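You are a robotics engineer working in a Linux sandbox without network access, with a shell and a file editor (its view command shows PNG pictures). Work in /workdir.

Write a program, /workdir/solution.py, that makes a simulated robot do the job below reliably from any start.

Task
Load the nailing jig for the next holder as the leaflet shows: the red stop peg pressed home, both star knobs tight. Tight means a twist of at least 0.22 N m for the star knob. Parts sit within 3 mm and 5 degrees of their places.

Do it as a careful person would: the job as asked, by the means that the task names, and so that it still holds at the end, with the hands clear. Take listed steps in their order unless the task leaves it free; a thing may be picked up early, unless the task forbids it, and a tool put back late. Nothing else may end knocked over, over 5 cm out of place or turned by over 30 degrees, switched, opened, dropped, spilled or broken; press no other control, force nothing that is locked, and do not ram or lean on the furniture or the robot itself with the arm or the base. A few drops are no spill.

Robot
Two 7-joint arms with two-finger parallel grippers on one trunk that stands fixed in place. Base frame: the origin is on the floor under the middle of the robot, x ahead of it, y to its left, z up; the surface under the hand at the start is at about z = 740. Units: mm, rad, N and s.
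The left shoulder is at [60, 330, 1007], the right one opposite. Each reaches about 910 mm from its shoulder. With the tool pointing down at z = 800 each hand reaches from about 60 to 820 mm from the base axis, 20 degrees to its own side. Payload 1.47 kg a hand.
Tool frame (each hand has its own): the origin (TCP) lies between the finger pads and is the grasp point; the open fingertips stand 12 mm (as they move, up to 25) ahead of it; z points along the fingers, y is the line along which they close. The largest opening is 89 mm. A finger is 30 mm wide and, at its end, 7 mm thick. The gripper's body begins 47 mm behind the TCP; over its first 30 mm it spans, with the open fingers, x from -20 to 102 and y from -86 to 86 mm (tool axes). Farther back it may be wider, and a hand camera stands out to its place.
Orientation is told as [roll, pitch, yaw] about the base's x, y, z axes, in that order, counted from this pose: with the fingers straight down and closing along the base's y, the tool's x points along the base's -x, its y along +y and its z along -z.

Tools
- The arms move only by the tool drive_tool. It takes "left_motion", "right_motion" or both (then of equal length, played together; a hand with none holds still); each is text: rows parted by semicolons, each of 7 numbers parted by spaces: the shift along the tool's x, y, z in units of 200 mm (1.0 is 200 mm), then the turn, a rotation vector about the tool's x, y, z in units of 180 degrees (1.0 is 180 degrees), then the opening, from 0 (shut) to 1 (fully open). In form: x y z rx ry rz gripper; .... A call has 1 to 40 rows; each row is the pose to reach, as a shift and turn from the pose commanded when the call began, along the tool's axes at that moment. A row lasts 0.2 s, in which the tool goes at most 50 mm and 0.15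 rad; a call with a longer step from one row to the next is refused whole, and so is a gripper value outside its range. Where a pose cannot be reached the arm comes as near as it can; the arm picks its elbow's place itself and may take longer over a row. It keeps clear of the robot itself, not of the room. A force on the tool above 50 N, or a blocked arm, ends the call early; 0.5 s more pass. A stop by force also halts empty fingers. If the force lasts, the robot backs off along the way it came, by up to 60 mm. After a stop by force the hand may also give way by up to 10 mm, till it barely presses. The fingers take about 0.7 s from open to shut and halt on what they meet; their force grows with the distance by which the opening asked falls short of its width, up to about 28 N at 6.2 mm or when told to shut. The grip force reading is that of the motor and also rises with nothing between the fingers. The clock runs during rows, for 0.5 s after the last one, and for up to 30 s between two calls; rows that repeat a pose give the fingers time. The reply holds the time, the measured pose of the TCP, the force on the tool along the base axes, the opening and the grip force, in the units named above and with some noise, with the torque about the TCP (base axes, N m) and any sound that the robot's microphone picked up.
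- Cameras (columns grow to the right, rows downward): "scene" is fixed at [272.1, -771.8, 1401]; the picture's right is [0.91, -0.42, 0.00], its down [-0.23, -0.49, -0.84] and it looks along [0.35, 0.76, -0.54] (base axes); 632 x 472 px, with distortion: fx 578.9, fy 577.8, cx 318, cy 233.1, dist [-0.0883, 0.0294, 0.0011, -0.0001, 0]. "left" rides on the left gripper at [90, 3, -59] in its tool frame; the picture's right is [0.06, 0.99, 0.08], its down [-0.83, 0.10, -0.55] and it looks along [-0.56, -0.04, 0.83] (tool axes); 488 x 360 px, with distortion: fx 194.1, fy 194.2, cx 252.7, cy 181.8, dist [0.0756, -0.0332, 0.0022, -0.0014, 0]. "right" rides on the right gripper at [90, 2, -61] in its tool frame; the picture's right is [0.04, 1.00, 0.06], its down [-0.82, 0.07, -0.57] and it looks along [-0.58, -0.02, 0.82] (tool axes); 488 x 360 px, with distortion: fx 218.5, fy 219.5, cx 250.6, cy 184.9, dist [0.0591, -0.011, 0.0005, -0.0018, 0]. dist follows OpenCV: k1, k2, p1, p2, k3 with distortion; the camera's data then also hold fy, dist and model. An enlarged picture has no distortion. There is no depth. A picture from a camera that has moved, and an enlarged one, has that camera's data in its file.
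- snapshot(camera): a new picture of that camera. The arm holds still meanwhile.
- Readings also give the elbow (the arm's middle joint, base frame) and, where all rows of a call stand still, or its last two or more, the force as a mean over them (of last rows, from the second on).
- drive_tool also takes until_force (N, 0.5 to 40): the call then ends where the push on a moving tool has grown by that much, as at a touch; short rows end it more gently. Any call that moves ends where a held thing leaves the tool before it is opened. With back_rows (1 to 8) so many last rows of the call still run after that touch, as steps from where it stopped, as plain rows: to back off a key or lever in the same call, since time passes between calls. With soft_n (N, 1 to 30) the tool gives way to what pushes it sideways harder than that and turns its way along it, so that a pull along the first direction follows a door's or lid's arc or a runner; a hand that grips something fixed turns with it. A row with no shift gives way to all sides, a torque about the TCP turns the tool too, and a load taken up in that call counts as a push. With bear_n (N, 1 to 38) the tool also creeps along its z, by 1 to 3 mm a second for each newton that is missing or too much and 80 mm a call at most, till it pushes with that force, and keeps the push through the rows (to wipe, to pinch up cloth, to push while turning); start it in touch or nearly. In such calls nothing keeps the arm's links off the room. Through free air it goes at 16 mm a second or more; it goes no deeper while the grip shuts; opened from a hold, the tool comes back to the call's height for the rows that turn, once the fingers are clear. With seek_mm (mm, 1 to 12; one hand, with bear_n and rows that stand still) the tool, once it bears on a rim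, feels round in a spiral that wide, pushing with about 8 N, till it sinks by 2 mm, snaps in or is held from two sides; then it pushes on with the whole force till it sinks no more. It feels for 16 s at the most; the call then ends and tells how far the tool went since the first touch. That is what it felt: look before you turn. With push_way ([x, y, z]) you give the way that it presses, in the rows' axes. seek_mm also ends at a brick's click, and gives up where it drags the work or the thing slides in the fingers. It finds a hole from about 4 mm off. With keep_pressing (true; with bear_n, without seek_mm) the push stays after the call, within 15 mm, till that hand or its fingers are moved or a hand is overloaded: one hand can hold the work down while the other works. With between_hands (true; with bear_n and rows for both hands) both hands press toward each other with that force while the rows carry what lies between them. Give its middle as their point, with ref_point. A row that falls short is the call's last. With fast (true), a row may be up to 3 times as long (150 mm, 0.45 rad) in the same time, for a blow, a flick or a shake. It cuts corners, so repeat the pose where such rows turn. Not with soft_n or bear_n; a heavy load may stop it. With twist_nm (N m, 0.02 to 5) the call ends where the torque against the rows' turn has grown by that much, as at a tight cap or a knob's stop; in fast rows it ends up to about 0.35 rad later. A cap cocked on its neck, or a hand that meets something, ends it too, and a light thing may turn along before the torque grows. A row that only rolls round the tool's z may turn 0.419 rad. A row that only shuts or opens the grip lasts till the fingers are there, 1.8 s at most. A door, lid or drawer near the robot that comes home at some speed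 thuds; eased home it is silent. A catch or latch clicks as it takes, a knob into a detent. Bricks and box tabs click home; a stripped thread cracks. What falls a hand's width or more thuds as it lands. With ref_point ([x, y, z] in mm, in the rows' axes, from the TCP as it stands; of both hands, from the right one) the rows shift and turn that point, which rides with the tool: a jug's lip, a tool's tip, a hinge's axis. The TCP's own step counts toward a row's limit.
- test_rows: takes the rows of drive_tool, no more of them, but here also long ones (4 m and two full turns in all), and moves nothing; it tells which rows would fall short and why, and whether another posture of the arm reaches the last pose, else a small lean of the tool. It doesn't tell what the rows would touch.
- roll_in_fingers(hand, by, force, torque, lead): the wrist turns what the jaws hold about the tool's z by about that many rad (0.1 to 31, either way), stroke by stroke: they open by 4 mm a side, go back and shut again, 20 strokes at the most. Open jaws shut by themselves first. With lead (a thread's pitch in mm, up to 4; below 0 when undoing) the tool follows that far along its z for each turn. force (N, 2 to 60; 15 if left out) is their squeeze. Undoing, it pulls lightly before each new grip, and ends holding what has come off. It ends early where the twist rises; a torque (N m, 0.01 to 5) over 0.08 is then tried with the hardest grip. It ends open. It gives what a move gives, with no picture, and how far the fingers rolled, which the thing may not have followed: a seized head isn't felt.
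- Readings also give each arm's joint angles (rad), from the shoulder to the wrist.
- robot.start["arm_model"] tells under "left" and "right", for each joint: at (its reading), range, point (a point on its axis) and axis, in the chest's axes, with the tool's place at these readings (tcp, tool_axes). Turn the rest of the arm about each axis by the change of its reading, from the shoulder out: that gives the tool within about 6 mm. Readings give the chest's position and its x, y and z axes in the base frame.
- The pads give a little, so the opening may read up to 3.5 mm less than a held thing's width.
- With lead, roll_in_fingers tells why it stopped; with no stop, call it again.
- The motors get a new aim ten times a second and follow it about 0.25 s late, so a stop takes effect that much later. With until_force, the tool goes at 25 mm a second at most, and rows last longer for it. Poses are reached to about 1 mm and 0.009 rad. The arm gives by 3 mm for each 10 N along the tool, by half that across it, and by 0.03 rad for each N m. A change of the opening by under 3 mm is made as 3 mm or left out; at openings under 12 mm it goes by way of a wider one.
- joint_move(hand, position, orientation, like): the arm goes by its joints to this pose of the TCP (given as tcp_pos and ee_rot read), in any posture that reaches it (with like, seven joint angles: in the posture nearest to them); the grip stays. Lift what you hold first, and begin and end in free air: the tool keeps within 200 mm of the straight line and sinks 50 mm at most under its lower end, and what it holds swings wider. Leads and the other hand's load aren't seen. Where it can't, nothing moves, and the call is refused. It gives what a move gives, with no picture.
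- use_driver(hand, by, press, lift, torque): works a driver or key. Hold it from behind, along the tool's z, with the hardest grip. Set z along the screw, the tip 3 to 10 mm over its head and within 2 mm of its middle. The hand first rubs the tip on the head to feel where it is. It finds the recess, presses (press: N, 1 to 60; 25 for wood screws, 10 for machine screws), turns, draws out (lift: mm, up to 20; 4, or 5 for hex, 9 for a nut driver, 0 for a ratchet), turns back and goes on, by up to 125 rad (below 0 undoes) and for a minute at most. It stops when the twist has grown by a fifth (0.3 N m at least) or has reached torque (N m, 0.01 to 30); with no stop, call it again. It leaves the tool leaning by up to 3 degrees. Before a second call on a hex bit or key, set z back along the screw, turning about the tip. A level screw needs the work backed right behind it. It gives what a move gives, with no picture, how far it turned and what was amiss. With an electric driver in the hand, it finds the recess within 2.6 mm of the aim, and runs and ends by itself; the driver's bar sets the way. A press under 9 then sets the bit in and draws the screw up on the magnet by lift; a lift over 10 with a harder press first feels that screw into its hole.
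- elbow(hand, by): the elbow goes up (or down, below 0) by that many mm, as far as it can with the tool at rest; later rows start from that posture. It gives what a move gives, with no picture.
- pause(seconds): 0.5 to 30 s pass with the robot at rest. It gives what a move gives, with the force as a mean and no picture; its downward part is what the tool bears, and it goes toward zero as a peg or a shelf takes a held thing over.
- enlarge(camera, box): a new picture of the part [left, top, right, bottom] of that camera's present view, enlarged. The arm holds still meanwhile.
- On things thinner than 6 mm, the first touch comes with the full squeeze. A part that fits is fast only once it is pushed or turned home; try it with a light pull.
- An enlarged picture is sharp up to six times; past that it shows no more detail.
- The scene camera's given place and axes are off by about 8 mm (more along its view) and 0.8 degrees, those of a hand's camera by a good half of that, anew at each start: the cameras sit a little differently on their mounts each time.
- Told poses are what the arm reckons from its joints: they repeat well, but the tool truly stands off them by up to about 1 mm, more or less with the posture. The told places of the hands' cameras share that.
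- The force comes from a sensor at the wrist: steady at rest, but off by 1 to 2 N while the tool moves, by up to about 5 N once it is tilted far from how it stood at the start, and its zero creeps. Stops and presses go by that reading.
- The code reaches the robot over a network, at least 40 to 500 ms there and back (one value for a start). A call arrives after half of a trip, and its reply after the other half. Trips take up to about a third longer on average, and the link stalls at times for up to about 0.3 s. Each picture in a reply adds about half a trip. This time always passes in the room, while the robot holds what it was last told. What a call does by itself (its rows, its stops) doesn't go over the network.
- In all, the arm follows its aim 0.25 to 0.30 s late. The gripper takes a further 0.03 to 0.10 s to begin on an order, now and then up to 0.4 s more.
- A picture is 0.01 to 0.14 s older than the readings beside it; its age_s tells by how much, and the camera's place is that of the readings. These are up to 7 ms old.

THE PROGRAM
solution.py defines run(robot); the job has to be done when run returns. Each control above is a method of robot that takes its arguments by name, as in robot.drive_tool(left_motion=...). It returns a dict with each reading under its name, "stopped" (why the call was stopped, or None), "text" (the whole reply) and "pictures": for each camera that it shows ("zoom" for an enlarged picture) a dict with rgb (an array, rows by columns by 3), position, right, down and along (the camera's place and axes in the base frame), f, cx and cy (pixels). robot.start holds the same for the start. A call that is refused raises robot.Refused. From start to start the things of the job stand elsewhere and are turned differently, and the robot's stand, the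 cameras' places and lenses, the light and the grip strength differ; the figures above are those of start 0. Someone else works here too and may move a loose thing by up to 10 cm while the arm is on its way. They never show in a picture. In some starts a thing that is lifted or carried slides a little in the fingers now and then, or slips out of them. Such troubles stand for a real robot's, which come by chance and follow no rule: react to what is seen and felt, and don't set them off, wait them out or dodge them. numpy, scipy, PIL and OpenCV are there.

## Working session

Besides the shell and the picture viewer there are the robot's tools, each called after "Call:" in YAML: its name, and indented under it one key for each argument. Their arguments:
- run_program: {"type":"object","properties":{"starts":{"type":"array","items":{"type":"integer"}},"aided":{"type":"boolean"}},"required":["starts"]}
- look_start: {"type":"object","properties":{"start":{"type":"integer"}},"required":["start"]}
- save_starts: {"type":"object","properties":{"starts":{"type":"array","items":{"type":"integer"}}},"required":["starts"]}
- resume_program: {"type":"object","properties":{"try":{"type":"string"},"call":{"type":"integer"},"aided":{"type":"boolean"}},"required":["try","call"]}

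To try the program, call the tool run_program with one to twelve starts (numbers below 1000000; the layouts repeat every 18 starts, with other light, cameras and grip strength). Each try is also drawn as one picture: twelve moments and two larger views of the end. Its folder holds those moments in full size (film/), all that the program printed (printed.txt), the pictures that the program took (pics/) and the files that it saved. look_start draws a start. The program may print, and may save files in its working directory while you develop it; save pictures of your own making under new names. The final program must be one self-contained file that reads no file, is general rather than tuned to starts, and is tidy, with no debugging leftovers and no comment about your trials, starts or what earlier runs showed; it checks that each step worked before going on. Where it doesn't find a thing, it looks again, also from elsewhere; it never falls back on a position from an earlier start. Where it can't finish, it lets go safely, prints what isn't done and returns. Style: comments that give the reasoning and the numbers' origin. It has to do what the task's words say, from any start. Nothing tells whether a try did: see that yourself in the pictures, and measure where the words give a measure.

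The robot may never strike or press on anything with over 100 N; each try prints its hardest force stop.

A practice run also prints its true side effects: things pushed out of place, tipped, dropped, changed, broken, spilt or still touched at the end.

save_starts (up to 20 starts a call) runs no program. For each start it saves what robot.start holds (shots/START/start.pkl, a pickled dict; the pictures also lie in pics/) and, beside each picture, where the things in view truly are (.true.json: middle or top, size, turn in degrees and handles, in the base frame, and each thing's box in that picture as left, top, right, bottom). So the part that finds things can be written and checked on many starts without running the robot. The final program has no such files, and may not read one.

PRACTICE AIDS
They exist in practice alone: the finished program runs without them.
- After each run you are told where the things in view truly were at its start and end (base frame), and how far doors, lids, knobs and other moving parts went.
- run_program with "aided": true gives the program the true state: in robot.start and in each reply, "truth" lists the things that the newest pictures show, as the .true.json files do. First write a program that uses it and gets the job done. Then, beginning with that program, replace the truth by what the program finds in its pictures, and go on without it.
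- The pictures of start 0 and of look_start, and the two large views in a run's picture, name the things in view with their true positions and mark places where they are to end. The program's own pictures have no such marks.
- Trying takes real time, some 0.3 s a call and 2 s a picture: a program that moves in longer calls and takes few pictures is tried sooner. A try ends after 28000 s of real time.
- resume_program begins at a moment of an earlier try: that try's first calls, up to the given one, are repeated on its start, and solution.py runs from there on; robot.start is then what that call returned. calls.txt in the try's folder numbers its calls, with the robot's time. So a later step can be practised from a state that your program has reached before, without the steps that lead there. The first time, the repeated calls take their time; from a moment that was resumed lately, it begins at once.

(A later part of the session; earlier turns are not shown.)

```bash
cd /workdir/dev; cat src/p6_bench.py
```

```text
# --------------------------------------------------------------------------
# Moving about the table, and finding what is on it
# --------------------------------------------------------------------------
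SEEN = 0.35     # support for a thing that is there is 0.5 to 0.9, for chance edges up to 0.3


class Bench:
    """The two arms and what they know of the things on the table."""

    def __init__(self, robot):
        readings = dict(robot.start)
        self.arms = self.left, self.right = [Arm(robot, readings, side) for side in ("left", "right")]
        self.jig = self.leaflet = None
        self.anchor = None                 # the jig's pose as it was measured while empty
        self.seated = {}                   # name: the body in that seat
        self.loose = []                    # parts that lie about, and the rack and the peg's block
        self.missed = {}                   # kind: the body as it was last known
        self.failures = 0                  # in the step at hand

    @property
    def scale(self):
        return self.jig.scale

    @property
    def table(self):
        return self.jig.pose[2, 3] - PLATE_THICK * self.scale

    def body(self, kind, pose):
        return Body(SHAPES[kind], pose, self.scale)

    def lying(self, kind):
        return [body for body in self.loose if body.kind == kind]

    def things(self, but=None):
        """All that is known to stand on the table."""
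        return [body for body in (self.jig, *self.seated.values(), *self.loose) if body not in (None, but)]

    def room(self, but=None):
        """What the hands must keep off."""
        points = [self.leaflet.surface(2.5)] + [thing.surface(1.5) for thing in self.things(but)]
        return Obstacles(np.concatenate(points), [shift(0, 0, self.table), self.left.wall])

    def on_jig(self, body):
        return np.all(np.abs(apply(inv(self.jig.pose), body.surface(4.0))[:, :2]) < (100, 70), axis=1).any()

    # ---- moving ----
    def other(self, arm):
        return self.arms[arm is self.left]

    def headroom(self, arm, tool):
        """By how much the hand and its load pass over all things at this pose. Until the table is
        measured it is taken 20 mm higher than the task tells."""
        return apply(tool, arm.bulk())[:, 2].min() - (self.table if self.jig else 760.0) - OVER_ALL

    def aloft(self, arm, tool, extra=0.0):
        """The pose raised over all things, and drawn in to the shoulder if it is out of reach there."""
        tool = raised(tool, max(0.0, extra - self.headroom(arm, tool)))
        # Near the ends of the wrist's turn there is no plain posture, yet the arm may stand there.
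        for roll in (0, 40):
            pose = arm.drawn_in(tool @ turn(EZ, roll), 120)
            if pose is not None:
                return pose @ turn(EZ, -roll)
        raise Trouble("a pose is out of the %s arm's reach" % arm.side)

    def travel(self, arm, goal):
        """Up, and over to above the goal; higher if the hand would dip as its joints swing, and
        further from the wall if it would come within 25 mm of it."""
        start, extra, aside = arm.aim, 0.0, 0.0
        for _ in range(4):
            up, over = (self.aloft(arm, shift(*aside * arm.wall[:3, 2]) @ pose, extra) for pose in (start, goal))
            if aside or up[2, 3] > arm.aim[2, 3] + 2:
                arm.go(up)
            joints = arm.posture(over)
            if joints is None:
                break
            path = [arm.chain(q)[0] for q in np.linspace(arm.read("joint angles"), joints, 12)]
            dip = -min(self.headroom(arm, tool) for tool in path)
            near = 25 - min(apply(inv(arm.wall) @ tool, arm.bulk())[:, 2].min() for tool in path)
            if dip < 10 and near < 0:
                break
            extra, aside = extra + max(dip, 0), aside + (near > 0) * (near + 10)
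        if differ(arm.tool, over, 2, 1):
            arm.swing(over)
        if aside:
            arm.go(self.aloft(arm, goal), until_force=8)

    def park(self, arm):
        """Out of the other arm's way, with the camera turned to the jig."""
        goal = pointing_down(450, 250 * arm.sign, 1070, -45 * arm.sign) @ turn(EY, -28)
        if differ(arm.tool, goal, 10, 5):
            self.travel(arm, goal)

    def visit(self, arm, goal):
        self.park(self.other(arm))
        self.travel(arm, goal)

    # ---- looking ----
    def pictures(self, arm, points=None, margin=5.0, count=1):
        boxes = [[0, 0, *arm.lens["rgb"].shape[1::-1]]] if points is None else arm.boxes(points, margin, count)
        return [View(arm, self.arms, arm.call("enlarge", camera=arm.side, box=box)["pictures"]["zoom"])
                for box in boxes]

    def look(self, arm, bodies, margin, count):
        """Enlarged pictures of all that shows of these bodies."""
        outlook = Outlook(arm, self.arms)
        points = np.concatenate([outlook.visible(body, self.things(), 3.0)[1] for body in bodies])
        return self.pictures(arm, apply(outlook.camera, points) if len(points) else None, margin, count)

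    def survey(self, arm):
        """From here the camera sees the arm's half of the table and the jig; after a failure, from
        another side."""
        x, y, yaw = [(500, 200, 0), (540, 120, 20), (480, 270, -25)][self.failures % 3]
        self.visit(arm, pointing_down(x, y * arm.sign, 1060, yaw * arm.sign))

    def calibrate(self, arm):
        """Find the jig, and with it and the fingers the camera's true place on the hand; gives the
        jig as this arm reckons it, and the widest view of it."""
        self.jig, arm.fix = None, np.eye(4)
        self.survey(arm)
        own = [self.pictures(arm, apply(arm.tool, [0, s * 47, 5]), 22)[0] for s in (-1, 1)]
        fingers = own[1].fingers = own[0].fingers
        moves = arm.mount @ grid((15, 15, 24), (1, 1, 3)) @ inv(arm.mount)
        choose(own, fingers, scan(own, fingers, moves, cell=1.2), spread(3, 0.5), (), (2.5, 1.5, 1.0, 0.7))
        arm.fix = inv(arm.mount) @ inv(fingers.pose) @ arm.mount
        fingers.pose = np.eye(4)
        views = self.pictures(arm) + own
        # Its plate lies on the table, at about z = 740, and its pins are on the side away from the robot.
        found = [(score, Body(SHAPES["jig"], pose, scale)) for scale in (0.93, 0.97, 1.01)
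                 for score, pose in search(views[0], Body(SHAPES["jig"], shift(0, 0, 740 + PLATE_THICK), scale),
                                           np.arange(-120, -59, 2.0), (540, -180), (780, 180), 1)]
        jig = max(found, key=FIRST)[1]
        free = {jig: spread(10, [0.2, 0.2, 2])}
        fit(views, free, reaches=(6, 4, 3, 2), calibrate=True, spacing=2.5)
        # Seen from three sides, the mount's errors differ from those of the jig's place. One view
        # left its height and scale open by some 15 mm.
        for yaw in (0, 135, 270):
            arm.swing(pointing_down(590, 10 * arm.sign, 970, yaw * arm.sign))
            views = self.look(arm, [jig], 10, 1) + views
            fit(views, free, reaches=(16, 12, 9, 6, 4, 2.5, 1.5, 0.8), calibrate=True, spacing=2.5)
        if support(views[:3], jig) < 0.5:
            raise Trouble("the jig is not to be seen")
        self.jig = jig
        # It is screwed to the table, whose left end, 480 mm from it, stands at the wall.
        self.left.wall = self.right.wall = jig.pose @ shift(-490) @ turn(EY, 90)
        return jig, min(views, key=lambda view: view.f)

    def sight(self, arm, body, count=2, moves=None, aside=()):
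        """Look closely at a body and put its pose right; gives how well it is borne out."""
        views, others = [*self.look(arm, [body], 9 if moves is None else 20, count), *aside], self.things(body)
        moves = grid(2.4 * body.play[:3], 1.2) if moves is None else moves
        return choose(views, body, [body.pose] + scan(views, body, moves, others), body.play, others)

    def size_up(self, way, body, free_side, moves=None):
        """The same for a part that the hand is about to take. A slat that is to go between the fingers
        shows edge on, which hides how far off it is; so the hand first looks from a step aside."""
        arm, here = way.arm, way.arm.aim
        if way.grip.width > 2 * SLAT_THICK:
            return self.sight(arm, body, 2, moves)
        arm.go(self.aloft(arm, here @ shift(0, np.copysign(80, here[:3, 1] @ free_side))), until_force=8)
        aside = self.look(arm, [body], 20, 1)
        arm.go(here)
        score = self.sight(arm, body, 2, moves, aside)
        body.play = spread([2, 0.5, 2], [2, 1, 0.3])
        return score

    def reckon(self, pose):
        """Take the jig, with all that is seated in it, to stand at this pose."""
        for body in self.seated.values():
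            body.pose = pose @ inv(self.jig.pose) @ body.pose
        self.jig.pose = pose

    def gauge(self, arm, body, moves, uncertain, also=()):
        """The same for a part in or over the jig, and for the jig, which each arm in each posture
        reckons to be up to 3 mm elsewhere.

        A load may hide most of the jig from its own hand. So the parked hand looks on from the side:
        wherever its camera truly is, it sees how the two stand to each other.
        """
        own = self.look(arm, [body], 10, 2) + self.look(arm, [self.jig], 6, 1)
        aside, = self.look(self.other(arm), [body, self.jig], 8, 1)
        jig, hiding, others = self.body("jig", self.anchor), [body, *self.things(self.jig)], self.things(body)
        jig.play = spread(1.5, [0.2, 0.2, 0.4])
        places = [self.anchor, *scan(own, jig, grid((4.5, 4.5, 3), 0.75), hiding, 1.0)]
        plain = choose([aside], jig, places[:1], spread(3, 0.3), hiding, (6, 4, 2.5, 1.5, 1.0)) > SEEN + 0.1
        views, eye = own + [aside] if plain else own, inv(jig.pose) @ aside.told
        choose(own, jig, places, jig.play, hiding)
        self.reckon(jig.pose)
        aside.told, aside.play = jig.pose @ eye, spread(0.1, 0.01)
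        choose(views, body, [body.pose, *also, *scan(views, body, moves, others)], uncertain, others)
        # Now both together, from each place where the hand's own camera might see the jig.
        pose, aside.play, results = body.pose, spread(3, 0.3), []
        for place in places:
            body.pose, jig.pose, aside.told, aside.slack = pose, place, place @ eye, np.eye(4)
            fit(views, {body: uncertain, jig: jig.play}, hiding)
            score = support(views, body, [jig, *hiding])
            results.append((score + support(own, jig, hiding), score, body.pose, jig.pose))
        _, score, pose, place = max(results, key=FIRST)
        self.reckon(place)
        body.pose = pose
        return score

    # ---- finding ----
    def find_leaflet(self, views):
        """Its lower edge, 4 mm over the table behind the jig, is the line of some 440 mm along which
        the pictures turn bright. It leans back by 30 degrees; to be safe it is taken steeper."""
        images, found = [view.without([self.jig]).mean(2) for view in views], []
        for yaw in np.arange(-20, 20, 0.5):
            corner = self.jig.pose @ shift(0, 115, 4 - PLATE_THICK * self.scale) @ turn(EZ, yaw) @ shift(-360)
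            tops = np.array([view.top_view(image, corner, (10, 1), (72, 120)) for view, image in zip(views, images)])
            steps = np.nansum(np.clip(tops[:, 4:] - tops[:, :-4], -30, 30), 0)
            sums = cv2.blur(steps, (44, 1), borderType=cv2.BORDER_CONSTANT)
            y, x = np.unravel_index(sums.argmax(), sums.shape)
            found.append((sums[y, x], corner @ shift(10 * x, y) @ turn(EX, -25)))
        self.leaflet = Body(SHAPES["leaflet"], max(found, key=FIRST)[1])

    def find_resting(self, arm, kind, count):
        """Find things of a kind that stand as they should on this arm's side, until count are known."""
        self.survey(arm)
        wide, known, found = self.pictures(arm), self.things(), []
        yaws = {"peg": [0.0], "knob": range(0, 60, 6), "rack": range(-180, 0, 4)}
        rest = self.body(kind, shift(0, 0, self.table + BLOCK_TOP * self.scale * (kind == "peg")))
        low, high = sorted([-120 * arm.sign, 460 * arm.sign])
        for score, pose in search(wide[0], rest, yaws.get(kind, range(-180, 180, 4)),
                                  (370, low), (830, high), 12, known):
            body = self.body(kind, pose)
            body.play = gliding(body, EZ, 2.5, 3)
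            found.append((score + choose(wide, body, [pose], body.play, known, (4, 2.5, 1.5)), body))
        found = [(self.sight(arm, body, 1), body) for _, body in sorted(found, key=FIRST)[-count - 2:]]
        least = SEEN - 0.05 if kind == "rack" else SEEN + 0.08       # slats hide a third of the rack
        for score, body in sorted(found, key=FIRST, reverse=True):
            alike = self.lying(kind)
            if score > least and len(alike) < count and all(differ(body.pose, b.pose, 20, 360) for b in alike):
                self.loose.append(body)
                if kind == "peg":
                    self.find_block(arm, body)

    def find_block(self, arm, peg):
        """The peg stands in the middle of a block; find how that is turned."""
        self.loose = [body for body in self.loose if body.kind != "block"]
        block = self.body("block", shift(*peg.pose[:2, 3], self.table))
        block.play = gliding(block, EZ, 2, 4)
        choose(self.look(arm, [block], 15, 1), block, [block.pose @ turn(EZ, yaw) for yaw in range(0, 90, 8)],
               block.play, self.things())
        self.loose.append(block)

    def find_racked(self, arm):
        """Find the rack, and which slat stands in which slot, and which way round."""
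        before, self.loose = self.loose, [body for body in self.loose if not body.racked]
        self.find_resting(arm, "rack", 1)
        if not self.lying("rack"):
            self.loose = before
            return
        rack, = self.lying("rack")
        rack.racked = True
        views = self.pictures(arm, apply(rack.pose, [(x, y, z) for x, y in oblong(90, 60) for z in (0, 90)]), 5, 2)
        for slot in (-1, 0, 1):
            results = []
            for (kind, half, taper), flip in product([("side", SIDE_HALF, SIDE_TAPER), ("face", FACE_HALF, TAPER)],
                                                     (0, 180)):
                pose = shift(0, slot * SLOT_PITCH, SLOT_FLOOR + half) @ turn(EZ, flip) @ turn(EY, taper)
                slat = self.body(kind, rack.pose @ scaled(pose @ UPRIGHT, self.scale))
                # In its slot a slat can slide lengthwise and lean a little.
                poses = [slat.pose @ shift(x) for x in (0, -3, 3)]
                results.append((choose(views, slat, poses, spread([2, 0.7, 0.7], [2, 0.5, 0.3]),
                                       self.things(), (2, 1.2, 0.8)), slat))
            score, slat = max(results, key=FIRST)
            if score > SEEN and all(differ(slat.pose, other.pose, 15, 360) for other in self.lying(slat.kind)):
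                slat.racked = True
                self.loose.append(slat)

    def is_there(self, arm, body, aside):
        """Look closely at a body that may lie anyhow. Its long edges fit about as well further along,
        end for end, or on those of another thing; so its ends have to show too."""
        leeway = np.ptp(body.shape.corners()[:, 0]) / 5
        views, others, poses = self.look(arm, [body], leeway, 2), self.things(), []
        for pose, yaw in product((body.pose, levelled(body.pose)), (0, 180)):
            body.pose = pose @ turn(EZ, yaw)
            poses += [body.pose, *scan(views, body, grid((leeway, 6, 6), 1.2), others, count=2)]
        score = choose(views + aside, body, poses, body.play, others)
        ends = support(views + aside, body, others, crosswise=True)
        # The views leave its distance open by some mm, but it cannot lie in the table.
        sunk, ray = self.table - body.surface(3.0)[:, 2].min(), (views[0].camera - body.pose)[:3, 3]
        body.pose = shift(*ray * max(sunk, 0.0) / ray[2]) @ body.pose
        return score > SEEN + 0.1 and ends > SEEN - 0.05 and sunk < 6

    def scour(self, kind, spot):
        """Find a part that lies anyhow, on anything, within some 120 mm of a spot: it is where the
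        pictures show depth that neither the table nor a known thing explains."""
        arm = self.left if spot[1] > 0 else self.right
        stand = np.clip(spot, (400, -430), (760, arm.wall[1, 3] - 220))      # within reach
        x, y = stand - arm.shoulder[:2]
        tool = pointing_down(*stand, self.table + 210, np.degrees(np.arctan2(y, x)) + 30 * arm.sign)
        tool = self.aloft(arm, tool @ shift(-20)) @ shift(35)
        self.visit(arm, tool)
        views = []
        for x, y in ((0, 0), (-30, 0), (0, 30), (30, 0), (0, -30)):
            arm.go(tool @ shift(x, y))
            views += self.pictures(arm, [*spot, self.table + 30], 125)
        points = relief(views, self.table + np.arange(-12.0, 150.0))
        x, y, _ = apply(inv(self.leaflet.pose), points).T
        leaflet = (np.abs(x) < 280) & (y > -3)
        points = points[(points[:, 2] > self.table + 3.5) & (self.room().tree.query(points)[0] > 4) & ~leaflet]
        body, others = self.body(kind, np.eye(4)), self.things()
        body.stray = True
        for clump in clumps(points, np.ptp(body.shape.corners(), axis=0).max() / 2, 3):
            poses = matches(clump, body, self.table, 8)
            if (poses and choose(views[:3], body, poses, spread(3, 3), others, (4, 3, 2, 1.2)) > SEEN - 0.1
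                    and self.is_there(arm, body, views[1:4])):
                # As a slat topples, its top edge goes farthest.
                top = body.pose[:3, 3] - apply(self.missed.get(kind, body).pose, -80 * EY)
                body.pose = max(body.pose @ TURNS[kind], key=lambda pose: pose[:3, 1] @ top)
                self.loose.append(body)
                return

    def stock(self, kind, count, thorough=True):
        """Look, from one place after another, until so many loose parts of this kind are known."""
        last = self.missed.get(kind, self.jig)
        arms = self.arms if kind in ("side", "face", "peg") else self.arms[::-1]
        usual = [partial(self.find_racked, arm) if kind in ("side", "face")
                 else partial(self.find_resting, arm, kind, count) for arm in arms]
        spots = sorted([last.pose[:2, 3], *product((470, 600, 730), range(-375, 376, 150))],
                       key=lambda spot: np.linalg.norm(spot - last.pose[:2, 3]))
        anyhow = [partial(self.scour, kind, spot) for spot in spots if thorough]
        for look in anyhow[:3] + usual + anyhow[3:] if last.stray else usual + anyhow:
            if len(self.lying(kind)) < count:
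                look()
        return len(self.lying(kind)) >= count
```

```bash
cd /workdir/dev; cat src/p7_job.py
```

```text
# --------------------------------------------------------------------------
# The job
# --------------------------------------------------------------------------
class Job(Bench):
    def __init__(self, robot):
        super().__init__(robot)
        self.begun = False
        self.fastened = []                 # names of parts, once for each time that they proved fast
        self.homes = {}                    # kind: the pose from which one was last taken
        self.shaken = False                # something has fallen or jammed since the jig was examined
        self.chance = np.random.default_rng(0)

    def seat(self, part):
        return self.jig.pose @ scaled(part.seat, self.scale)

    def ways(self, part, body=None):
        return Ways(self.arms, part, self.jig, self.room(body), self.table,
                    lambda: self.chance.random() * self.failures)

    def waiting(self, kind):
        return [part for part in PARTS if part.kind == kind and part.name not in self.seated]

    def begin(self):
        """Find all things first: each one is also in the way of the hands."""
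        (left, right), views = zip(*map(self.calibrate, self.arms))
        # The two arms differ by up to 3 mm, and by up to 1 % in the scale.
        self.anchor = left.pose @ step_of(six_of(inv(left.pose) @ right.pose) / 2)
        self.jig = Body(SHAPES["jig"], self.anchor, (left.scale + right.scale) / 2)
        self.find_leaflet(views)
        for kind in ("core", "guide", "knob", "side", "peg"):
            self.stock(kind, len(self.waiting(kind)), thorough=False)
        self.begun = True

    def forget(self, body, stray=False):
        """A body is not where it was thought to be."""
        body.stray = body.stray or stray
        self.loose = [other for other in self.loose if other is not body]
        self.seated = {name: other for name, other in self.seated.items() if other is not body}
        self.fastened = [name for name in self.fastened if name in self.seated]
        self.missed[body.kind] = body

    # ---- taking ----
    def take(self, way, body):
        """Look once more from just behind the grip, go in by touch and shut the fingers."""
        arm, grip = way.arm, way.grip
        if not arm.go(back(body.pose @ grip.tool, 35), until_force=5):
            raise Trouble("the hand met something")
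        if self.sight(arm, body) < SEEN or tilt_of(body.pose @ grip.tool) > tilt_of(arm.tool) + 15:
            raise Trouble("it is no longer where it was")
        arm.go(back(body.pose @ grip.tool, 30), 10, until_force=5)
        arm.feel(body.pose @ grip.tool, 5, 2.5)
        if (inv(body.pose @ grip.tool) @ arm.tool)[2, 3] < -3:
            raise Trouble("the fingers met something")
        arm.open_to(0)
        # The pads give: the opening may read 3.5 mm less than the width.
        if not max(grip.width - 4.5, 4) < arm.opening < grip.width + 3:
            arm.open_to(way.opening)
            raise Trouble("the fingers missed it")
        pose = inv(arm.tool) @ body.pose
        pose[1, 3] -= (pose @ grip.tool)[1, 3]         # the pads centre it
        arm.load, arm.grip = Body(body.shape, pose, self.scale, arm), grip

    def pick(self, way, body):
        arm = way.arm
        self.park(self.other(arm))
        self.travel(arm, back(body.pose @ way.grip.tool, 35))
        arm.open_to(way.opening)
        self.forget(body)                              # should this fail, it is looked for anew
        if self.size_up(way, body, -EX) < SEEN or tilt_of(body.pose @ way.grip.tool) > STEEPEST + 5:
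            raise Trouble("it is no longer where it was")
        self.take(way, body)
        if not body.stray:
            self.homes[body.kind] = body.pose
        if not arm.go(raised(arm.aim, 40), 15, until_force=35):
            self.release(arm, way.opening)
            raise Trouble("it is stuck")
        return arm

    def fetch(self, part):
        """Find a part of this kind and pick it up; gives the arm that holds it."""
        self.stock(part.kind, len(self.waiting(part.kind)))
        bodies = list(filter(self.on_jig, self.lying(part.kind))) or self.lying(part.kind)
        if not bodies:
            raise Trouble("it is not to be found")
        choices = [(self.ways(part, body), body) for body in bodies]
        for plan in (Ways.straight, Ways.roundabout):
            # One that has fallen goes first, as it may lie on the other.
            options = [(not body.stray, *plan(ways, body.pose), body) for ways, body in choices]
            for *_, way, body in sorted(options, key=itemgetter(0, 1)):
                if way:
                    return self.pick(way, body)
        ways, body = choices[0]
        stroke = ways.shoving(body)
        self.forget(body, stray=bool(stroke))
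        if stroke:
            body.pose = shift(*stroke.track[-1]) @ body.pose
            self.shove(*stroke)
        raise Trouble("no hand can get at it as it lies")

    def shove(self, arm, start, track, dragging):
        """Fingers that drag bear on the part with many times its weight; those that push stay clear
        of what is below them."""
        self.visit(arm, raised(start, 25))
        arm.open_to(0)
        if arm.go(raised(start, 25), until_force=4):
            touched = arm.feel(raised(start, -5 * dragging), 2)
            if not dragging:
                arm.go(raised(arm.aim, 2 * touched))
                arm.feel(shift(*track[-1]) @ arm.aim, 4, 2.5)
            elif touched:
                for step in np.diff(track, axis=0):
                    if not arm.go(shift(*step) @ arm.aim, 8, bear_n=5, push_way=(-arm.aim[2, :3]).tolist()):
                        break
        arm.go(raised(arm.aim, 60), 15)

    def slides(self, arm):
        """How the load may have slid between the pads, out to their very tips, and swung; held by
        tapered edges, also turned."""
        pads, shifts = shift(0, 0, tip_ahead(arm.opening) - 7), shift(0, 0, 9) @ grid((13.5, 0, 16.5), 1.5)
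        moves = [shifts @ pads @ turn(EY, pitch) @ turn(EZ, roll) @ inv(pads)
                 for pitch in range(-18, 19, 2) for roll in (range(-4, 5, 2) if arm.opening > 42 else [0])]
        return inv(arm.load.pose) @ np.concatenate(moves) @ arm.load.pose

    def hand_over(self, giver, way):
        taker, meeting = way.arm, way.pose @ giver.grip.tool
        self.visit(giver, meeting)
        giver.go(meeting)
        body = self.body(giver.load.kind, giver.tool @ giver.load.pose)
        taker.open_to(way.opening)
        taker.swing(back(way.pose @ way.grip.tool, 110))
        if self.size_up(way, body, 3 * giver.tool[:3, 2] - EX + EZ, self.slides(giver)) < SEEN:
            raise Trouble("the other hand does not see it")
        if differ(inv(giver.tool) @ body.pose, inv(giver.grip.tool), 9, 7):
            giver.load.pose = inv(giver.tool) @ body.pose
            giver.grip = giver.true_grip()
            raise Trouble("it has slid too far for the grip that the other hand meant to take")
        self.take(way, body)
        self.release(giver, giver.opening + 14)
        giver.go(back(giver.aim, 70), 20)
        return taker

    # ---- putting ----
    def measure(self, arm):
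        """How the load sits in the fingers."""
        if self.gauge(arm, arm.load, self.slides(arm), gliding(arm.load, EY, 2, 2)) < SEEN:
            raise Trouble("it is not in the fingers as it was")

    def lower(self, part, way, ways):
        """Bring the load over its seat and down until it touches; if that is too soon, up again
        and down a little to one side."""
        def goal():
            return self.jig.pose @ seat @ inv(arm.load.pose)
        arm, seat = way.arm, inv(self.jig.pose) @ way.pose
        self.visit(arm, way.pose @ way.grip.tool)
        self.measure(arm)
        over = arm.drawn_in(raised(goal(), ways.rise + 6), 40)
        if over is None or not ways.room.let_by(arm, way.pose @ inv(arm.load.pose), arm.opening + 4, (0.6, 2)):
            arm.grip = arm.true_grip()
            raise Trouble("it has slid too far to be seated in the way that was meant")
        if np.linalg.norm((arm.aim - goal())[:2, 3]) > 4:
            arm.go(over, 15, until_force=part.force)
        # The guide's holes have play enough for its edge to catch on a pin: it slants away from them.
        slant = shift(*-1.2 * self.jig.pose[:3, 1] * (part.kind == "guide"))
        for x, y in ((0, 0), (0, 0), (1.2, 0), (-1.2, 0), (0, 1.2), (0, -1.2)):
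            arm.go(raised(goal(), part.hover), 10, until_force=part.force)
            self.measure(arm)
            arm.go(shift(x, y, part.hover) @ goal(), 10, until_force=part.force)
            arm.feel(shift(x, y, -3) @ slant @ goal(), part.force)
            if (arm.tool - goal())[2, 3] < part.short and (part.kind != "knob" or self.engage(arm)):
                return
            arm.go(raised(arm.aim, 6), 10)
        self.shaken = True
        raise Trouble("it does not go into its seat")

    def release(self, arm, opening):
        body = self.body(arm.load.kind, arm.tool @ arm.load.pose)
        arm.load = None
        arm.open_to(opening)
        arm.go(back(arm.aim, 40), 10)
        return body

    def resting_places(self, arm, room):
        """Where such a part stood before; else clear spots of the table, with the hand above it, first
        those between the arms. The fingertips may reach below it, so it hangs a little clear."""
        load = arm.load
        if load.kind in self.homes:
            yield from self.homes.pop(load.kind) @ np.array(TURNS[load.kind])
        up = max(np.r_[np.eye(3), -np.eye(3)], key=lambda axis: -axis @ load.pose[2, :3])
        rest = inv(frame(np.roll(up, 1), np.cross(up, np.roll(up, 1)), up, [0, 0, 0]))
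        points = load.shape.surface(4.0) * self.scale
        height = self.table - apply(rest, points)[:, 2].min()
        for (gap, clear), y, x, yaw in product([(45, 4), (25, 4), (12, 15)], sorted(range(-360, 361, 40), key=abs),
                                               range(470, 720, 40), range(0, 360, 90)):
            pose = shift(x, y, height + clear) @ turn(EZ, yaw) @ rest
            if on_table(self.jig, apply(pose, points)) and room.miss(apply(raised(pose, gap), points), gap):
                yield pose

    def put_down(self, arm):
        """Set the load down by touch, outside the jig. It may settle, so it is then looked for anew."""
        ways, arm.grip = self.ways(self.waiting(arm.load.kind)[0]), arm.true_grip()
        places = (ways.access(arm, arm.grip, pose) for pose in self.resting_places(arm, ways.room))
        way = next(filter(None, places), None)
        if way is None:
            raise Trouble("there is no room to put it down")
        goal = way.pose @ arm.grip.tool
        self.visit(arm, goal)
        if arm.go(raised(goal, 40), until_force=4):
            arm.feel(raised(goal, -20), 4)
        self.forget(self.release(arm, way.opening), stray=True)

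    def examine(self, arm, part):
        """Look at a part in the jig: its shift (mm) and turn (degrees) from its seat, or None."""
        body = self.seated[part.name]
        before = body.pose
        if self.gauge(arm, body, grid((6, 6, 6), 1.2), spread(2, 2), [self.seat(part)]) < SEEN:
            body.pose = before
            return None
        off = inv(self.seat(part)) @ body.pose
        turned = min(np.linalg.norm(six_of(off @ alike)[3:]) for alike in TURNS[part.kind])
        return off[:3, 3], angle(off[:3, 2], EZ) if part.kind in ("peg", "knob") else np.degrees(turned)

    def confirm(self, arm, part):
        """A part that is not in its seat counts as loose again. The task allows 3 mm and 5 degrees;
        the pictures are good to about 0.7 mm and 0.5 degrees. A peg stands proud until it is pressed;
        a guide that is not flat would squeeze the face slat aside."""
        body, most = self.seated[part.name], 1.3 if part.kind == "guide" else 3.5
        for _ in range(2):
            found = self.examine(arm, part)
            if found and np.linalg.norm(found[0][:2 if part.kind == "peg" else 3]) < 2.3 and found[1] < most:
                return
            self.visit(arm, self.over_jig(arm))
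        self.forget(body, stray=True)
        if found:
            self.loose.append(body)
        raise Trouble("the %s is not in its seat" % part.name)

    def over_jig(self, arm):
        return pointing_down(*self.jig.pose[:2, 3] - (20, 0), self.table + 200, 10 * arm.sign)

    def review(self):
        """See that a mishap has not shifted the parts that no others hold down."""
        self.shaken = False
        self.visit(self.right, self.over_jig(self.right))
        for part in reversed(PARTS):
            if part.name in self.seated and part.kind not in ("peg", "knob"):
                self.confirm(self.right, part)
                if part.kind in ("face", "guide"):
                    break

    def clear_jig(self, but):
        """Take off the jig what has fallen on it and is not yet due."""
        for body in [body for body in self.loose if body.stray and body.kind != but and self.on_jig(body)]:
            way = self.ways(self.waiting(body.kind)[0], body).roundabout(body.pose)[1]
            if way:
                self.put_down(self.pick(way, body))

    def load(self, part):
        arm = next((arm for arm in self.arms if arm.load), None)
        if arm and arm.load.kind != part.kind:
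            arm = self.put_down(arm)
        if arm is None:
            # What has fallen is found first, or it would be taken for the part that it covers.
            if self.shaken and self.stock(part.kind, len(self.waiting(part.kind))):
                self.review()
            self.clear_jig(part.kind)
            arm = self.fetch(part)
        ways = self.ways(part)
        way = ways.placing(arm, arm.grip)
        if way is None:
            way = ways.passing(arm, arm.grip)[1]
            if way is None:
                self.put_down(arm)
                raise Trouble("as it was held it could not be seated")
            arm = self.hand_over(arm, way)
            way = ways.placing(arm, arm.grip)
        self.lower(part, way, ways)
        self.seated[part.name] = self.release(arm, way.opening)
        if part.kind != "knob":                        # that one was tried with a pull
            self.confirm(arm, part)

    # ---- fastening ----
    def upright_over(self, body, place, width, yaws):
        """The easier arm, and its tool pose with the fingertips at this place on the body."""
        options = [(arm, back(place @ turn(EZ, yaw) @ DOWN, tip_ahead(width)))
                   for arm in self.arms for yaw in yaws]
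        room = self.room(body)
        for arm, tool in sorted(options, key=lambda option: strain(*option)):
            if arm.posture(raised(tool, 40)) is not None and room.let_by(arm, tool, width + 14):
                return arm, tool
        raise Trouble("no hand can get at it")

    def press(self, part):
        """Press the peg home with the shut fingers; gripped, it would slide up between them."""
        top = raised(self.seat(part), PEG_TOP * self.scale)
        arm, tool = self.upright_over(self.seated[part.name], top, 0, range(0, 360, 15))
        self.visit(arm, raised(tool, 35))
        arm.open_to(0)
        arm.go(raised(tool, 14), 10, until_force=3)
        touched = arm.feel(raised(tool, -5), 3)
        # The arm gives way under the push, sideways too, which would cock the peg in its hole.
        # So the push grows in steps, and each one takes back the drift and yields to the side force
        # of the last. Push fits take up to 35 N; the robot stops at 50 N.
        rest, start, moved, snapped = arm.rest_force(), arm.tool, np.zeros(3), False
        for _ in range(25 if touched else 0):
            push, drift = arm.read("ft_force") - rest, (arm.tool - start) @ (0, 0, tip_ahead(0), 1)
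            firm = push[2] > 25 if snapped else push[2] > 40 and np.linalg.norm(push[:2]) < 3
            if firm or (arm.tool - tool)[2, 3] < -5:
                break
            step = np.r_[0.2 * push[:2] - 0.8 * drift[:2], -np.clip(0.5 * (43 - push[2]), 0, 3.5)]
            reply = arm.drive([shift(*step) @ arm.aim] * 3)
            moved += step
            snapped = snapped or "snap" in reply["text"]
            if reply["stopped"]:
                break
        arm.go(shift(*-moved) @ arm.aim, 8)
        arm.go(raised(tool, 40))
        arm.open_to(60)
        found = self.examine(arm, part)
        # Unpressed it stands 5 mm proud. Where the pictures don't show it, the sound has to do.
        if not (found[0][2] < 1.5 + snapped if found else snapped):
            self.confirm(arm, part)
            raise Trouble("it has not gone home")
        self.fastened.append(part.name)

    def engage(self, arm):
        """Start the knob on its stud under a light push, and try it with a light pull: the fingers
        must not open before the thread holds it."""
        start, knob = arm.aim, arm.aim @ arm.load.pose
        free = 165 + arm.sign * np.degrees(arm.read("joint angles")[6])      # what the wrist can still turn
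        path = [knob @ turn(EZ, -yaw) @ inv(arm.load.pose) for yaw in np.arange(0, min(free, 300), 8)]
        arm.drive(path, bear_n=5)
        low = arm.tool
        arm.feel(raised(arm.aim, 9), 9, 1.0)
        if (arm.tool - low)[2, 3] < 3.5:
            arm.go(low, 5)
            return True
        arm.drive([raised(pose, 9) for pose in path[::-1] + [start]], until_force=9)
        return False

    def tighten(self, part):
        """Turn a knob until the wrist feels the twist, and see that it is down on the guide."""
        knob, width = self.seated[part.name], 35.5 * self.scale
        place = shift(*self.seat(part)[:2, 3], knob.pose[2, 3] + 4) @ turn(EZ, yaw_of(knob.pose))
        arm, tool = self.upright_over(knob, place, width, range(0, 360, 60))
        self.visit(arm, raised(tool, 20))
        arm.open_to(width + 14)
        arm.go(raised(tool, 20), 10, until_force=4)
        arm.feel(tool, 4)
        arm.open_to(0)
        gripped, firm, rolled = abs(arm.opening - width) < 4, False, 0.0
        # It takes about six turns, of which one call makes three. The twist asked for is well over
        # the 0.22 N m of the task, as the wrist feels it only to some 0.05 N m.
        for _ in range(5 if gripped else 0):
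            reply = arm.call("roll_in_fingers", hand=arm.side, by=25.0, torque=0.33, lead=1.5 * self.scale)
            arm.aim = arm.tool
            firm, rolled = "torque asked for" in reply["text"], rolled + reply["fingers rolled"]
            if firm:
                break
        arm.open_to(width + 14)
        arm.go(raised(arm.aim, 40), 10)
        found = self.examine(arm, part)
        if not gripped and not found:
            self.forget(knob, stray=True)
        # Half a radian may be the fingers settling on the lobes. More than that may have drawn the
        # guide down from under the other knob, whose second try then counts no longer.
        if rolled > 0.6:
            self.fastened = list(dict.fromkeys(self.fastened))
        if not firm or (found and found[0][2] > 3):
            raise Trouble("it is not tight on the guide")
        self.fastened.append(part.name)

    # ---- the whole ----
    def steps(self):
        """What is still to do, in the leaflet's order: (name, action)."""
        if not self.begun:
            yield "find the jig", self.begin
        for part in PARTS:
            if part.name not in self.seated:
                yield "seat the " + part.name, partial(self.load, part)
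            if part.kind == "peg" and part.name not in self.fastened:
                yield "press the stop peg home", partial(self.press, part)
            if part.kind == "knob" and part.name not in self.fastened:
                yield "tighten the " + part.name, partial(self.tighten, part)
        for part in PARTS:
            if part.kind == "knob" and self.fastened.count(part.name) < 2:
                yield "try the %s again" % part.name, partial(self.tighten, part)

    def recover(self, let_go):
        """Note what has fallen, back empty hands off, and if asked put down what is held."""
        self.left.call("pause", seconds=1.5)           # emptied fingers shut, what fell comes to rest
        for arm in self.arms:
            arm.aim = arm.tool
            if arm.load and arm.opening < 3:
                self.forget(self.body(arm.load.kind, arm.tool @ arm.load.pose), stray=True)
                arm.load, self.shaken = None, True
            if not arm.load and self.headroom(arm, arm.tool) < 100:
                arm.go(back(arm.aim, 50), 15, until_force=10)
        for arm in self.arms:
            if arm.load and let_go:
                self.put_down(arm)

    def attempt(self, name, action):
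        try:
            action()
            return True
        except (Trouble, self.left.robot.Refused, ValueError) as trouble:     # the last: a fit broke down
            print("Could not %s: %s." % (name, trouble))
            return False

    def run(self):
        """A step gets twelve tries in a row; a part that fails twice as it is held is taken anew."""
        for _ in range(55):
            step = next(self.steps(), None)
            if step is None or self.failures == 12:
                break
            self.failures = 0 if self.attempt(*step) else self.failures + 1
            if self.failures:
                self.attempt("get clear", partial(self.recover, self.failures % 2 == 0))
        for arm in self.arms:
            if arm.load:
                self.attempt("let go", partial(self.put_down, arm))
        for arm in self.arms:
            self.attempt("take the %s hand away" % arm.side, partial(self.park, arm))
        undone = [name for name, _ in self.steps()]
        print("Not done: %s." % "; ".join(undone) if undone else "The jig is loaded.")


def run(robot):
    Job(robot).run()
```

```bash
cd /workdir/dev; cat dbg.py; cat x_drop.py; cat rp.py top.py t.py ed.py st.py
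```

```text
# ================= development only =================
import pickle, time, os, sys, traceback, json
from PIL import Image
np.set_printoptions(precision=2, suppress=True, linewidth=200)
DBG = dict(n=0, k=0, rgbs=[], truth=None, last=None, ev=[])
_print = print
_LOG = open('log.txt', 'w')
def print(*a, **k):
    k['file'] = _LOG; _print(*a, **k); _LOG.flush()
    who = sys._getframe(1).f_code.co_name
    if who in ('attempt', 'run', 'give_up') and not str(a[0]).startswith('=='): DBG['ev'].append('#%d %s' % (DBG['n'], ' '.join(map(str, a))[:110]))
_call = Arm.call
def _dcall(self, name, **kw):
    DBG['n'] += 1
    try: r = _call(self, name, **kw)
    except Exception as e:
        if isinstance(e, Trouble): DBG['ev'].append('#%d SLIP at %s' % (DBG['n'], self.tool[:3, 3].round()))
        print('   #%d RAISED' % DBG['n'], name, kw.get('position'), self.tool[:3, 3], e); raise
    if r.get('truth'): DBG['truth'] = r['truth']
    if name not in ('enlarge', 'snapshot'):
        ex = [l for l in r['text'].split('\n') if not l.startswith(('left_', 'right_', 'chest', 'time', 'left joints', 'right joints', 'truth'))]
        f = sys._getframe(1); who = []
        while f and len(who) < 4:
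            who.append(f.f_code.co_name); f = f.f_back
        T = self.tool
        if 'leant' in r['text']: DBG['ev'].append('#%d LEANT' % DBG['n'])
        if 'left the tool' in r['text']: DBG['ev'].append('#%d SLIP at %s' % (DBG['n'], T[:3, 3].round()))
        print('   #%d t%.0f %s %s' % (DBG['n'], r['time'], self.side[0], '<'.join(who)), T[:3, 3].round(1), 'yaw %.1f tilt %.1f' % (yaw_of(T @ DOWN), tilt_of(T)), 'F', self.read('ft_force'), 'M', self.read('moment'), 'op', self.opening, 'gf', float(self.read('gripper_force')),
              {k: v for k, v in kw.items() if not k.endswith('motion') and k not in ('hand', 'position', 'orientation', 'like')} or '', ' | '.join(ex).replace('the force on the tool changed by as much as was asked; the commanded pose now lies on the row\'s line, as far along as the tool got', 'TOUCH'))
    return r
Arm.call = _dcall
def _kind(b):
    return next((k for k, s in SHAPES.items() if s is b.shape), 'fingers')
def _draw(views, bodies, others, tag):
    ims = []
    for v in views[:4]:
        im = np.ascontiguousarray((255 * (v.rgb / 255) ** .8).astype(np.uint8))
        for b in bodies:
            for p in v.visible(b, [*bodies, *others], 2.5)[2]:
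                cv2.circle(im, (int(p[0] * 16), int(p[1] * 16)), 7, (0, 255, 255), -1, cv2.LINE_AA, 4)
        ims.append(im[::-1, ::-1])
    DBG['k'] += 1
    os.makedirs('ov', exist_ok=True)
    name = 'ov/%03d_%s.jpg' % (DBG['n'], tag)
    Image.fromarray(np.concatenate(ims, 1)).save(name, quality=88)
    return name
def _world(b):
    return (b.arm.tool @ b.pose) if b.arm else b.pose
_choose = choose
def choose(views, body, poses, uncertain, others=(), *a, **k):
    p0 = body.pose
    who = sys._getframe(1).f_code.co_name
    if who == 'gauge':
        who = DBG['who']
        if body.kind == 'jig':
            s = _choose(views, body, poses, uncertain, others, *a, **k)
            print('  fit #%d gauge jig %.2f' % (DBG['n'], s), 'at', body.pose[:3, 3].round(1), 'yaw %.2f' % yaw_of(body.pose))
            return s
    if who not in ('find_resting', 'find_racked', 'calibrate', 'scour', 'find_block') and CFG.get('dump', 1):
        os.makedirs('dump', exist_ok=True); DBG['rgbs'] = [id(v.rgb) for v in views]
        _P(open('dump/%03d_%s_%s.pkl' % (DBG['n'], who, _kind(body)), 'wb')).dump(dict(views=views, body=body, poses=poses, uncertain=uncertain, others=list(others), a=a, k=k))
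    s = _choose(views, body, poses, uncertain, others, *a, **k)
    if who not in ('find_resting', '<listcomp>') and not (who in ('find_racked', 'scour') and s < .3):
        d = six_of(inv(p0) @ body.pose); W = _world(body)
        print('  see #%d %s %s %.2f' % (DBG['n'], who, _kind(body), s), 'at', W[:3, 3].round(1), 'yaw %.1f' % yaw_of(W), 'moved', d[:3], np.degrees(d[3:]), _draw(views, [body], others, '%s_%s_%d' % (who, _kind(body), DBG['k'])))
        DBG.setdefault('log', []).append((DBG['n'], who, _kind(body), s))
    return s
_fit = fit
def fit(views, free, others=(), *a, **k):
    p0 = {b: b.pose for b in free}
    r = _fit(views, free, others, *a, **k)
    who = sys._getframe(1).f_code.co_name
    if who not in ('choose', 'gauge'):
        for b in free:
            d = six_of(inv(p0[b]) @ b.pose); W = _world(b)
            print('  fit #%d %s %s %.2f' % (DBG['n'], who, _kind(b), support(views[:3], b, [*free, *others])), 'at', W[:3, 3].round(1), 'yaw %.2f s %.4f' % (yaw_of(W), b.scale), 'moved', d[:3], np.degrees(d[3:]))
        if who != 'gauge': _draw(views, list(free), others, '%s_fit' % who)
    return r

class _P(pickle.Pickler):
    def persistent_id(self, o):
        if isinstance(o, Shape):
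            for k, s in SHAPES.items():
                if s is o: return 'S:' + k
        if o is DBG['robot']: return 'robot'
        if isinstance(o, type) and o.__name__ in ('Job', 'Arm', 'Body', 'Shape', 'Part', 'View', 'Bench', 'Grip', 'Way'): return 'C:' + o.__name__
        if isinstance(o, np.ndarray) and o.ndim == 3 and o.shape[0] >= 360 and o.shape[2] == 3:
            if o.dtype != np.uint8: return 'none'
            return ('png', cv2.imencode('.jpg', o, [cv2.IMWRITE_JPEG_QUALITY, 99, cv2.IMWRITE_JPEG_SAMPLING_FACTOR, cv2.IMWRITE_JPEG_SAMPLING_FACTOR_444])[1].tobytes()) if id(o) in DBG['rgbs'] else ('zeros', o.shape)
class _U(pickle.Unpickler):
    def persistent_load(self, p):
        if p == 'none': return None
        if isinstance(p, tuple): return np.zeros(p[1], np.uint8) if p[0] == 'zeros' else cv2.imdecode(np.frombuffer(p[1], np.uint8), 1)
        return DBG['robot'] if p == 'robot' else SHAPES[p[2:]] if p[0] == 'S' else globals()[p[2:]]
_attempt = Job.attempt
class _Stop(Exception): pass
_NAMES = ['find the jig', 'seat the core', 'seat the far side slat', 'seat the near side slat', 'seat the face slat', 'seat the stop peg', 'press the stop peg home', 'seat the nail guide', 'seat the left knob', 'tighten the left knob', 'seat the right knob', 'tighten the right knob', 'try the left knob again', 'try the right knob again']
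def _dattempt(self, name, step):
    if name in _NAMES:
        k = _NAMES.index(name)
        print('== step', k, name, 'call #%d' % DBG['n'], 'cpu %.0f' % time.process_time())
        DBG['rgbs'] = []
        try: _P(open('ck%d_%d.pkl' % (k, DBG['n']), 'wb')).dump((k, DBG['n'], self))
        except Exception as e: print('no checkpoint', e)
        if k >= CFG.get('until', 99): raise _Stop
        DBG['step'] = k
    return _attempt(self, name, step)
Job.attempt = _dattempt
_gauge = Job.gauge
def _dgauge(self, arm, body, *a):
    DBG['who'] = sys._getframe(1).f_code.co_name
    s = _gauge(self, arm, body, *a); d = six_of(inv(self.anchor) @ self.jig.pose)
    print('  GAUGE #%d %s %s %s %.2f jig' % (DBG['n'], DBG['who'], _kind(body), arm.side[0], s), d[:3], np.degrees(d[3:]), 'body', _world(body)[:3, 3].round(1))
    return s
Job.gauge = _dgauge
_examine = Job.examine
def _dexamine(self, arm, part):
    r = _examine(self, arm, part)
    print('  EXAMINE #%d' % DBG['n'], part.name, r and (r[0], '%.1f' % r[1]))
    DBG.setdefault('ex', []).append('%s %.2f/' % (part.name[:6], DBG['log'][-1][3]) + ('%.1f/%.1f' % (np.linalg.norm(r[0]), r[1]) if r else 'NONE'))
    return r
Job.examine = _dexamine
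def _logway(name):
    f = getattr(Ways, name)
    def g(self, *a):
        t = time.process_time(); r = f(self, *a); w = r if name == 'placing' else r[1]
        if sys._getframe(1).f_code.co_name in ('fetch', 'load', 'clear_jig') or name in ('straight', 'roundabout'):
            print('  WAY', name, w and (w.arm.side, 'cost %.1f' % w.grip.cost, 'w %.1f op %.1f' % (w.grip.width, w.opening), 'tips', apply(w.grip.tool, [0, 0, tip_ahead(w.grip.width)]).round(1), 'tilt %.0f yaw %.0f' % (tilt_of(w.pose @ w.grip.tool), yaw_of(w.pose @ w.grip.tool @ DOWN))), 'cpu %.1f' % (time.process_time() - t))
        return r
    setattr(Ways, name, g)
for _n in ('straight', 'roundabout', 'placing', 'passing'): _logway(_n)
_relief = relief
def relief(views, heights):
    os.makedirs('dump', exist_ok=True); DBG['rgbs'] = [id(v.rgb) for v in views]
    L = sys._getframe(1).f_locals
    _P(open('dump/%03d_relief_%s.pkl' % (DBG['n'], L['kind']), 'wb')).dump(dict(views=views, heights=heights, job=L['self'], kind=L['kind']))
    return _relief(views, heights)
exec(CFG.get('extra', ''))
def run(robot):
    DBG['robot'] = robot
    if CFG.get('resume'):
        first, DBG['n'], job = _U(open(CFG['resume'], 'rb')).load()
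        job.left.readings.update(robot.start); job.__dict__.setdefault('anchor', job.jig and job.jig.pose)
    else:
        job = Job(robot)
    DBG['job'] = job
    try: (globals().get('_instead') or Job.run)(job)
    except _Stop: pass
    except Exception:
        DBG['ev'].append('CRASH ' + traceback.format_exc()[-200:]); print('==', traceback.format_exc())
    try: _P(open('ckE_%d.pkl' % DBG['n'], 'wb')).dump((99, DBG['n'], job))
    except Exception as e: print('no checkpoint', e)
    _print('steps', 14 - len(list(job.steps())), 'calls', DBG['n'], 'cpu %.0f' % time.process_time(), '|', ' | '.join(DBG['ev']))
    print('== SUMMARY steps', 14 - len(list(job.steps())), ' | '.join(DBG['ev']), '||', '; '.join(DBG.get('ex', [])))
_pick = Job.pick; _done = set()
def _dpick(self, way, body):
    arm = _pick(self, way, body)
    key = DBG['step']
    if key not in _done and key in CFG.get('drop', range(20)):
        _done.add(key)
        if CFG.get('H'): arm.go(raised(arm.aim, CFG['H']))
        load, arm.load = arm.load, None
        arm.open_to(arm.opening + 4); arm.load = load
        DBG['ev'].append('DROP %s' % body.kind)
        arm.open_to(0)
    return arm
Job.pick = _dpick
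# replay helpers
import sys,glob,pickle,time
exec(''.join(open(f).read() for f in sorted(glob.glob('/workdir/dev/src/p*.py'))))
from util import mont
np.set_printoptions(precision=2,suppress=True,linewidth=170)
class U(pickle.Unpickler):
    def persistent_load(s,p):
        if p in('none','robot'): return None
        if isinstance(p,tuple): return np.zeros(p[1],np.uint8) if p[0]=='zeros' else cv2.imdecode(np.frombuffer(p[1],np.uint8),1)
        return SHAPES[p[2:]] if p[0]=='S' else globals()[p[2:]]
def files(run,pat): return sorted(glob.glob(f'/workdir/runs/{run}*/dump/{pat}*'))
def load(f):
    d=U(open(f,'rb')).load()
    for v in d.get('views',[]): v.image=cv2.GaussianBlur(np.sqrt(255.0*(v.rgb.astype(np.float32)+4)),(0,0),0.8)
    return d
def draw(v,bodies,others=(),sc=1):
    im=cv2.resize((255*(v.rgb/255)**.8).astype(np.uint8),None,fx=sc,fy=sc,interpolation=cv2.INTER_CUBIC)
    for b in bodies:
        for p in (v.visible(b,[*bodies,*others],2.)[2]+.5)*sc-.5: cv2.circle(im,(int(p[0]*16),int(p[1]*16)),8,(0,255,255),-1,cv2.LINE_AA,4)
    return im
from rp import *
def top(job,extra=(),name='a.png'):
    im=np.full((900,1000,3),255,np.uint8)
    def px(p): return (int(500-p[1]),int(1150-p[0]))
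    for t in [job.leaflet,*job.things()]:
        for p in t.surface(3.0):
            c=int(np.clip((p[2]-job.table)*2,0,255)); cv2.circle(im,px(p),1,(c,100,255-c),-1)
    for t in extra:
        for p in (t.surface(3.0) if isinstance(t,Body) else t): cv2.circle(im,px(p),1,(0,160,0),-1)
    for a in job.arms:
        for r in (690,): cv2.circle(im,px(a.shoulder),r,(150,150,150),1)
    cv2.imwrite(name,im[:,:,::-1])
from top import *
job=U(open(sorted(glob.glob('/workdir/runs/043_start89/ck3_*'))[3],'rb')).load()[2]
b=job.missed['side']
w=job.ways(PARTS[2],b)
T=list(islice(w.tracks(b),200))
top(job,[b,[b.pose[:3,3]+t[-1] for t in T],[apply(job.left.wall,[0,s,0]) for s in range(-300,300,3)]])
def sub(f,a,b,n=1):
    f='/workdir/dev/'+({'1':'src/p1_geo.py','2':'src/p2_shapes.py','3':'src/p3_vision.py','4':'src/p4_arm.py','5':'src/p5_plan.py','6':'src/p6_bench.py','7':'src/p7_job.py'}.get(str(f),f))
    s=open(f).read(); assert s.count(a)>=1,(f,a); assert n==0 or s.count(a)==1,('many',f,a); open(f,'w').write(s.replace(a,b))
# st.py run pattern... : stack overlays into a.png
import sys,glob,numpy as np
from PIL import Image
run=glob.glob('/workdir/runs/'+sys.argv[1]+'*')[0]
fs=[f for p in sys.argv[2:] for f in sorted(glob.glob(run+'/ov/'+p+'*'))]
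ims=[Image.open(f) for f in fs]; W=1952; x=y=0; pos=[]
for i in ims:
    if x+i.width>W and x: x=0;y+=360
    pos.append((x,y)); x+=i.width
o=Image.new('RGB',(max(p[0]+i.width for p,i in zip(pos,ims)),y+360))
from PIL import ImageDraw
for p,i,f in zip(pos,ims,fs): o.paste(i,p); ImageDraw.Draw(o).text((p[0]+3,p[1]+3),f.split('/')[-1],fill=(255,255,0))
o.save('/workdir/dev/a.png'); print([f.split('/')[-1] for f in fs])
```

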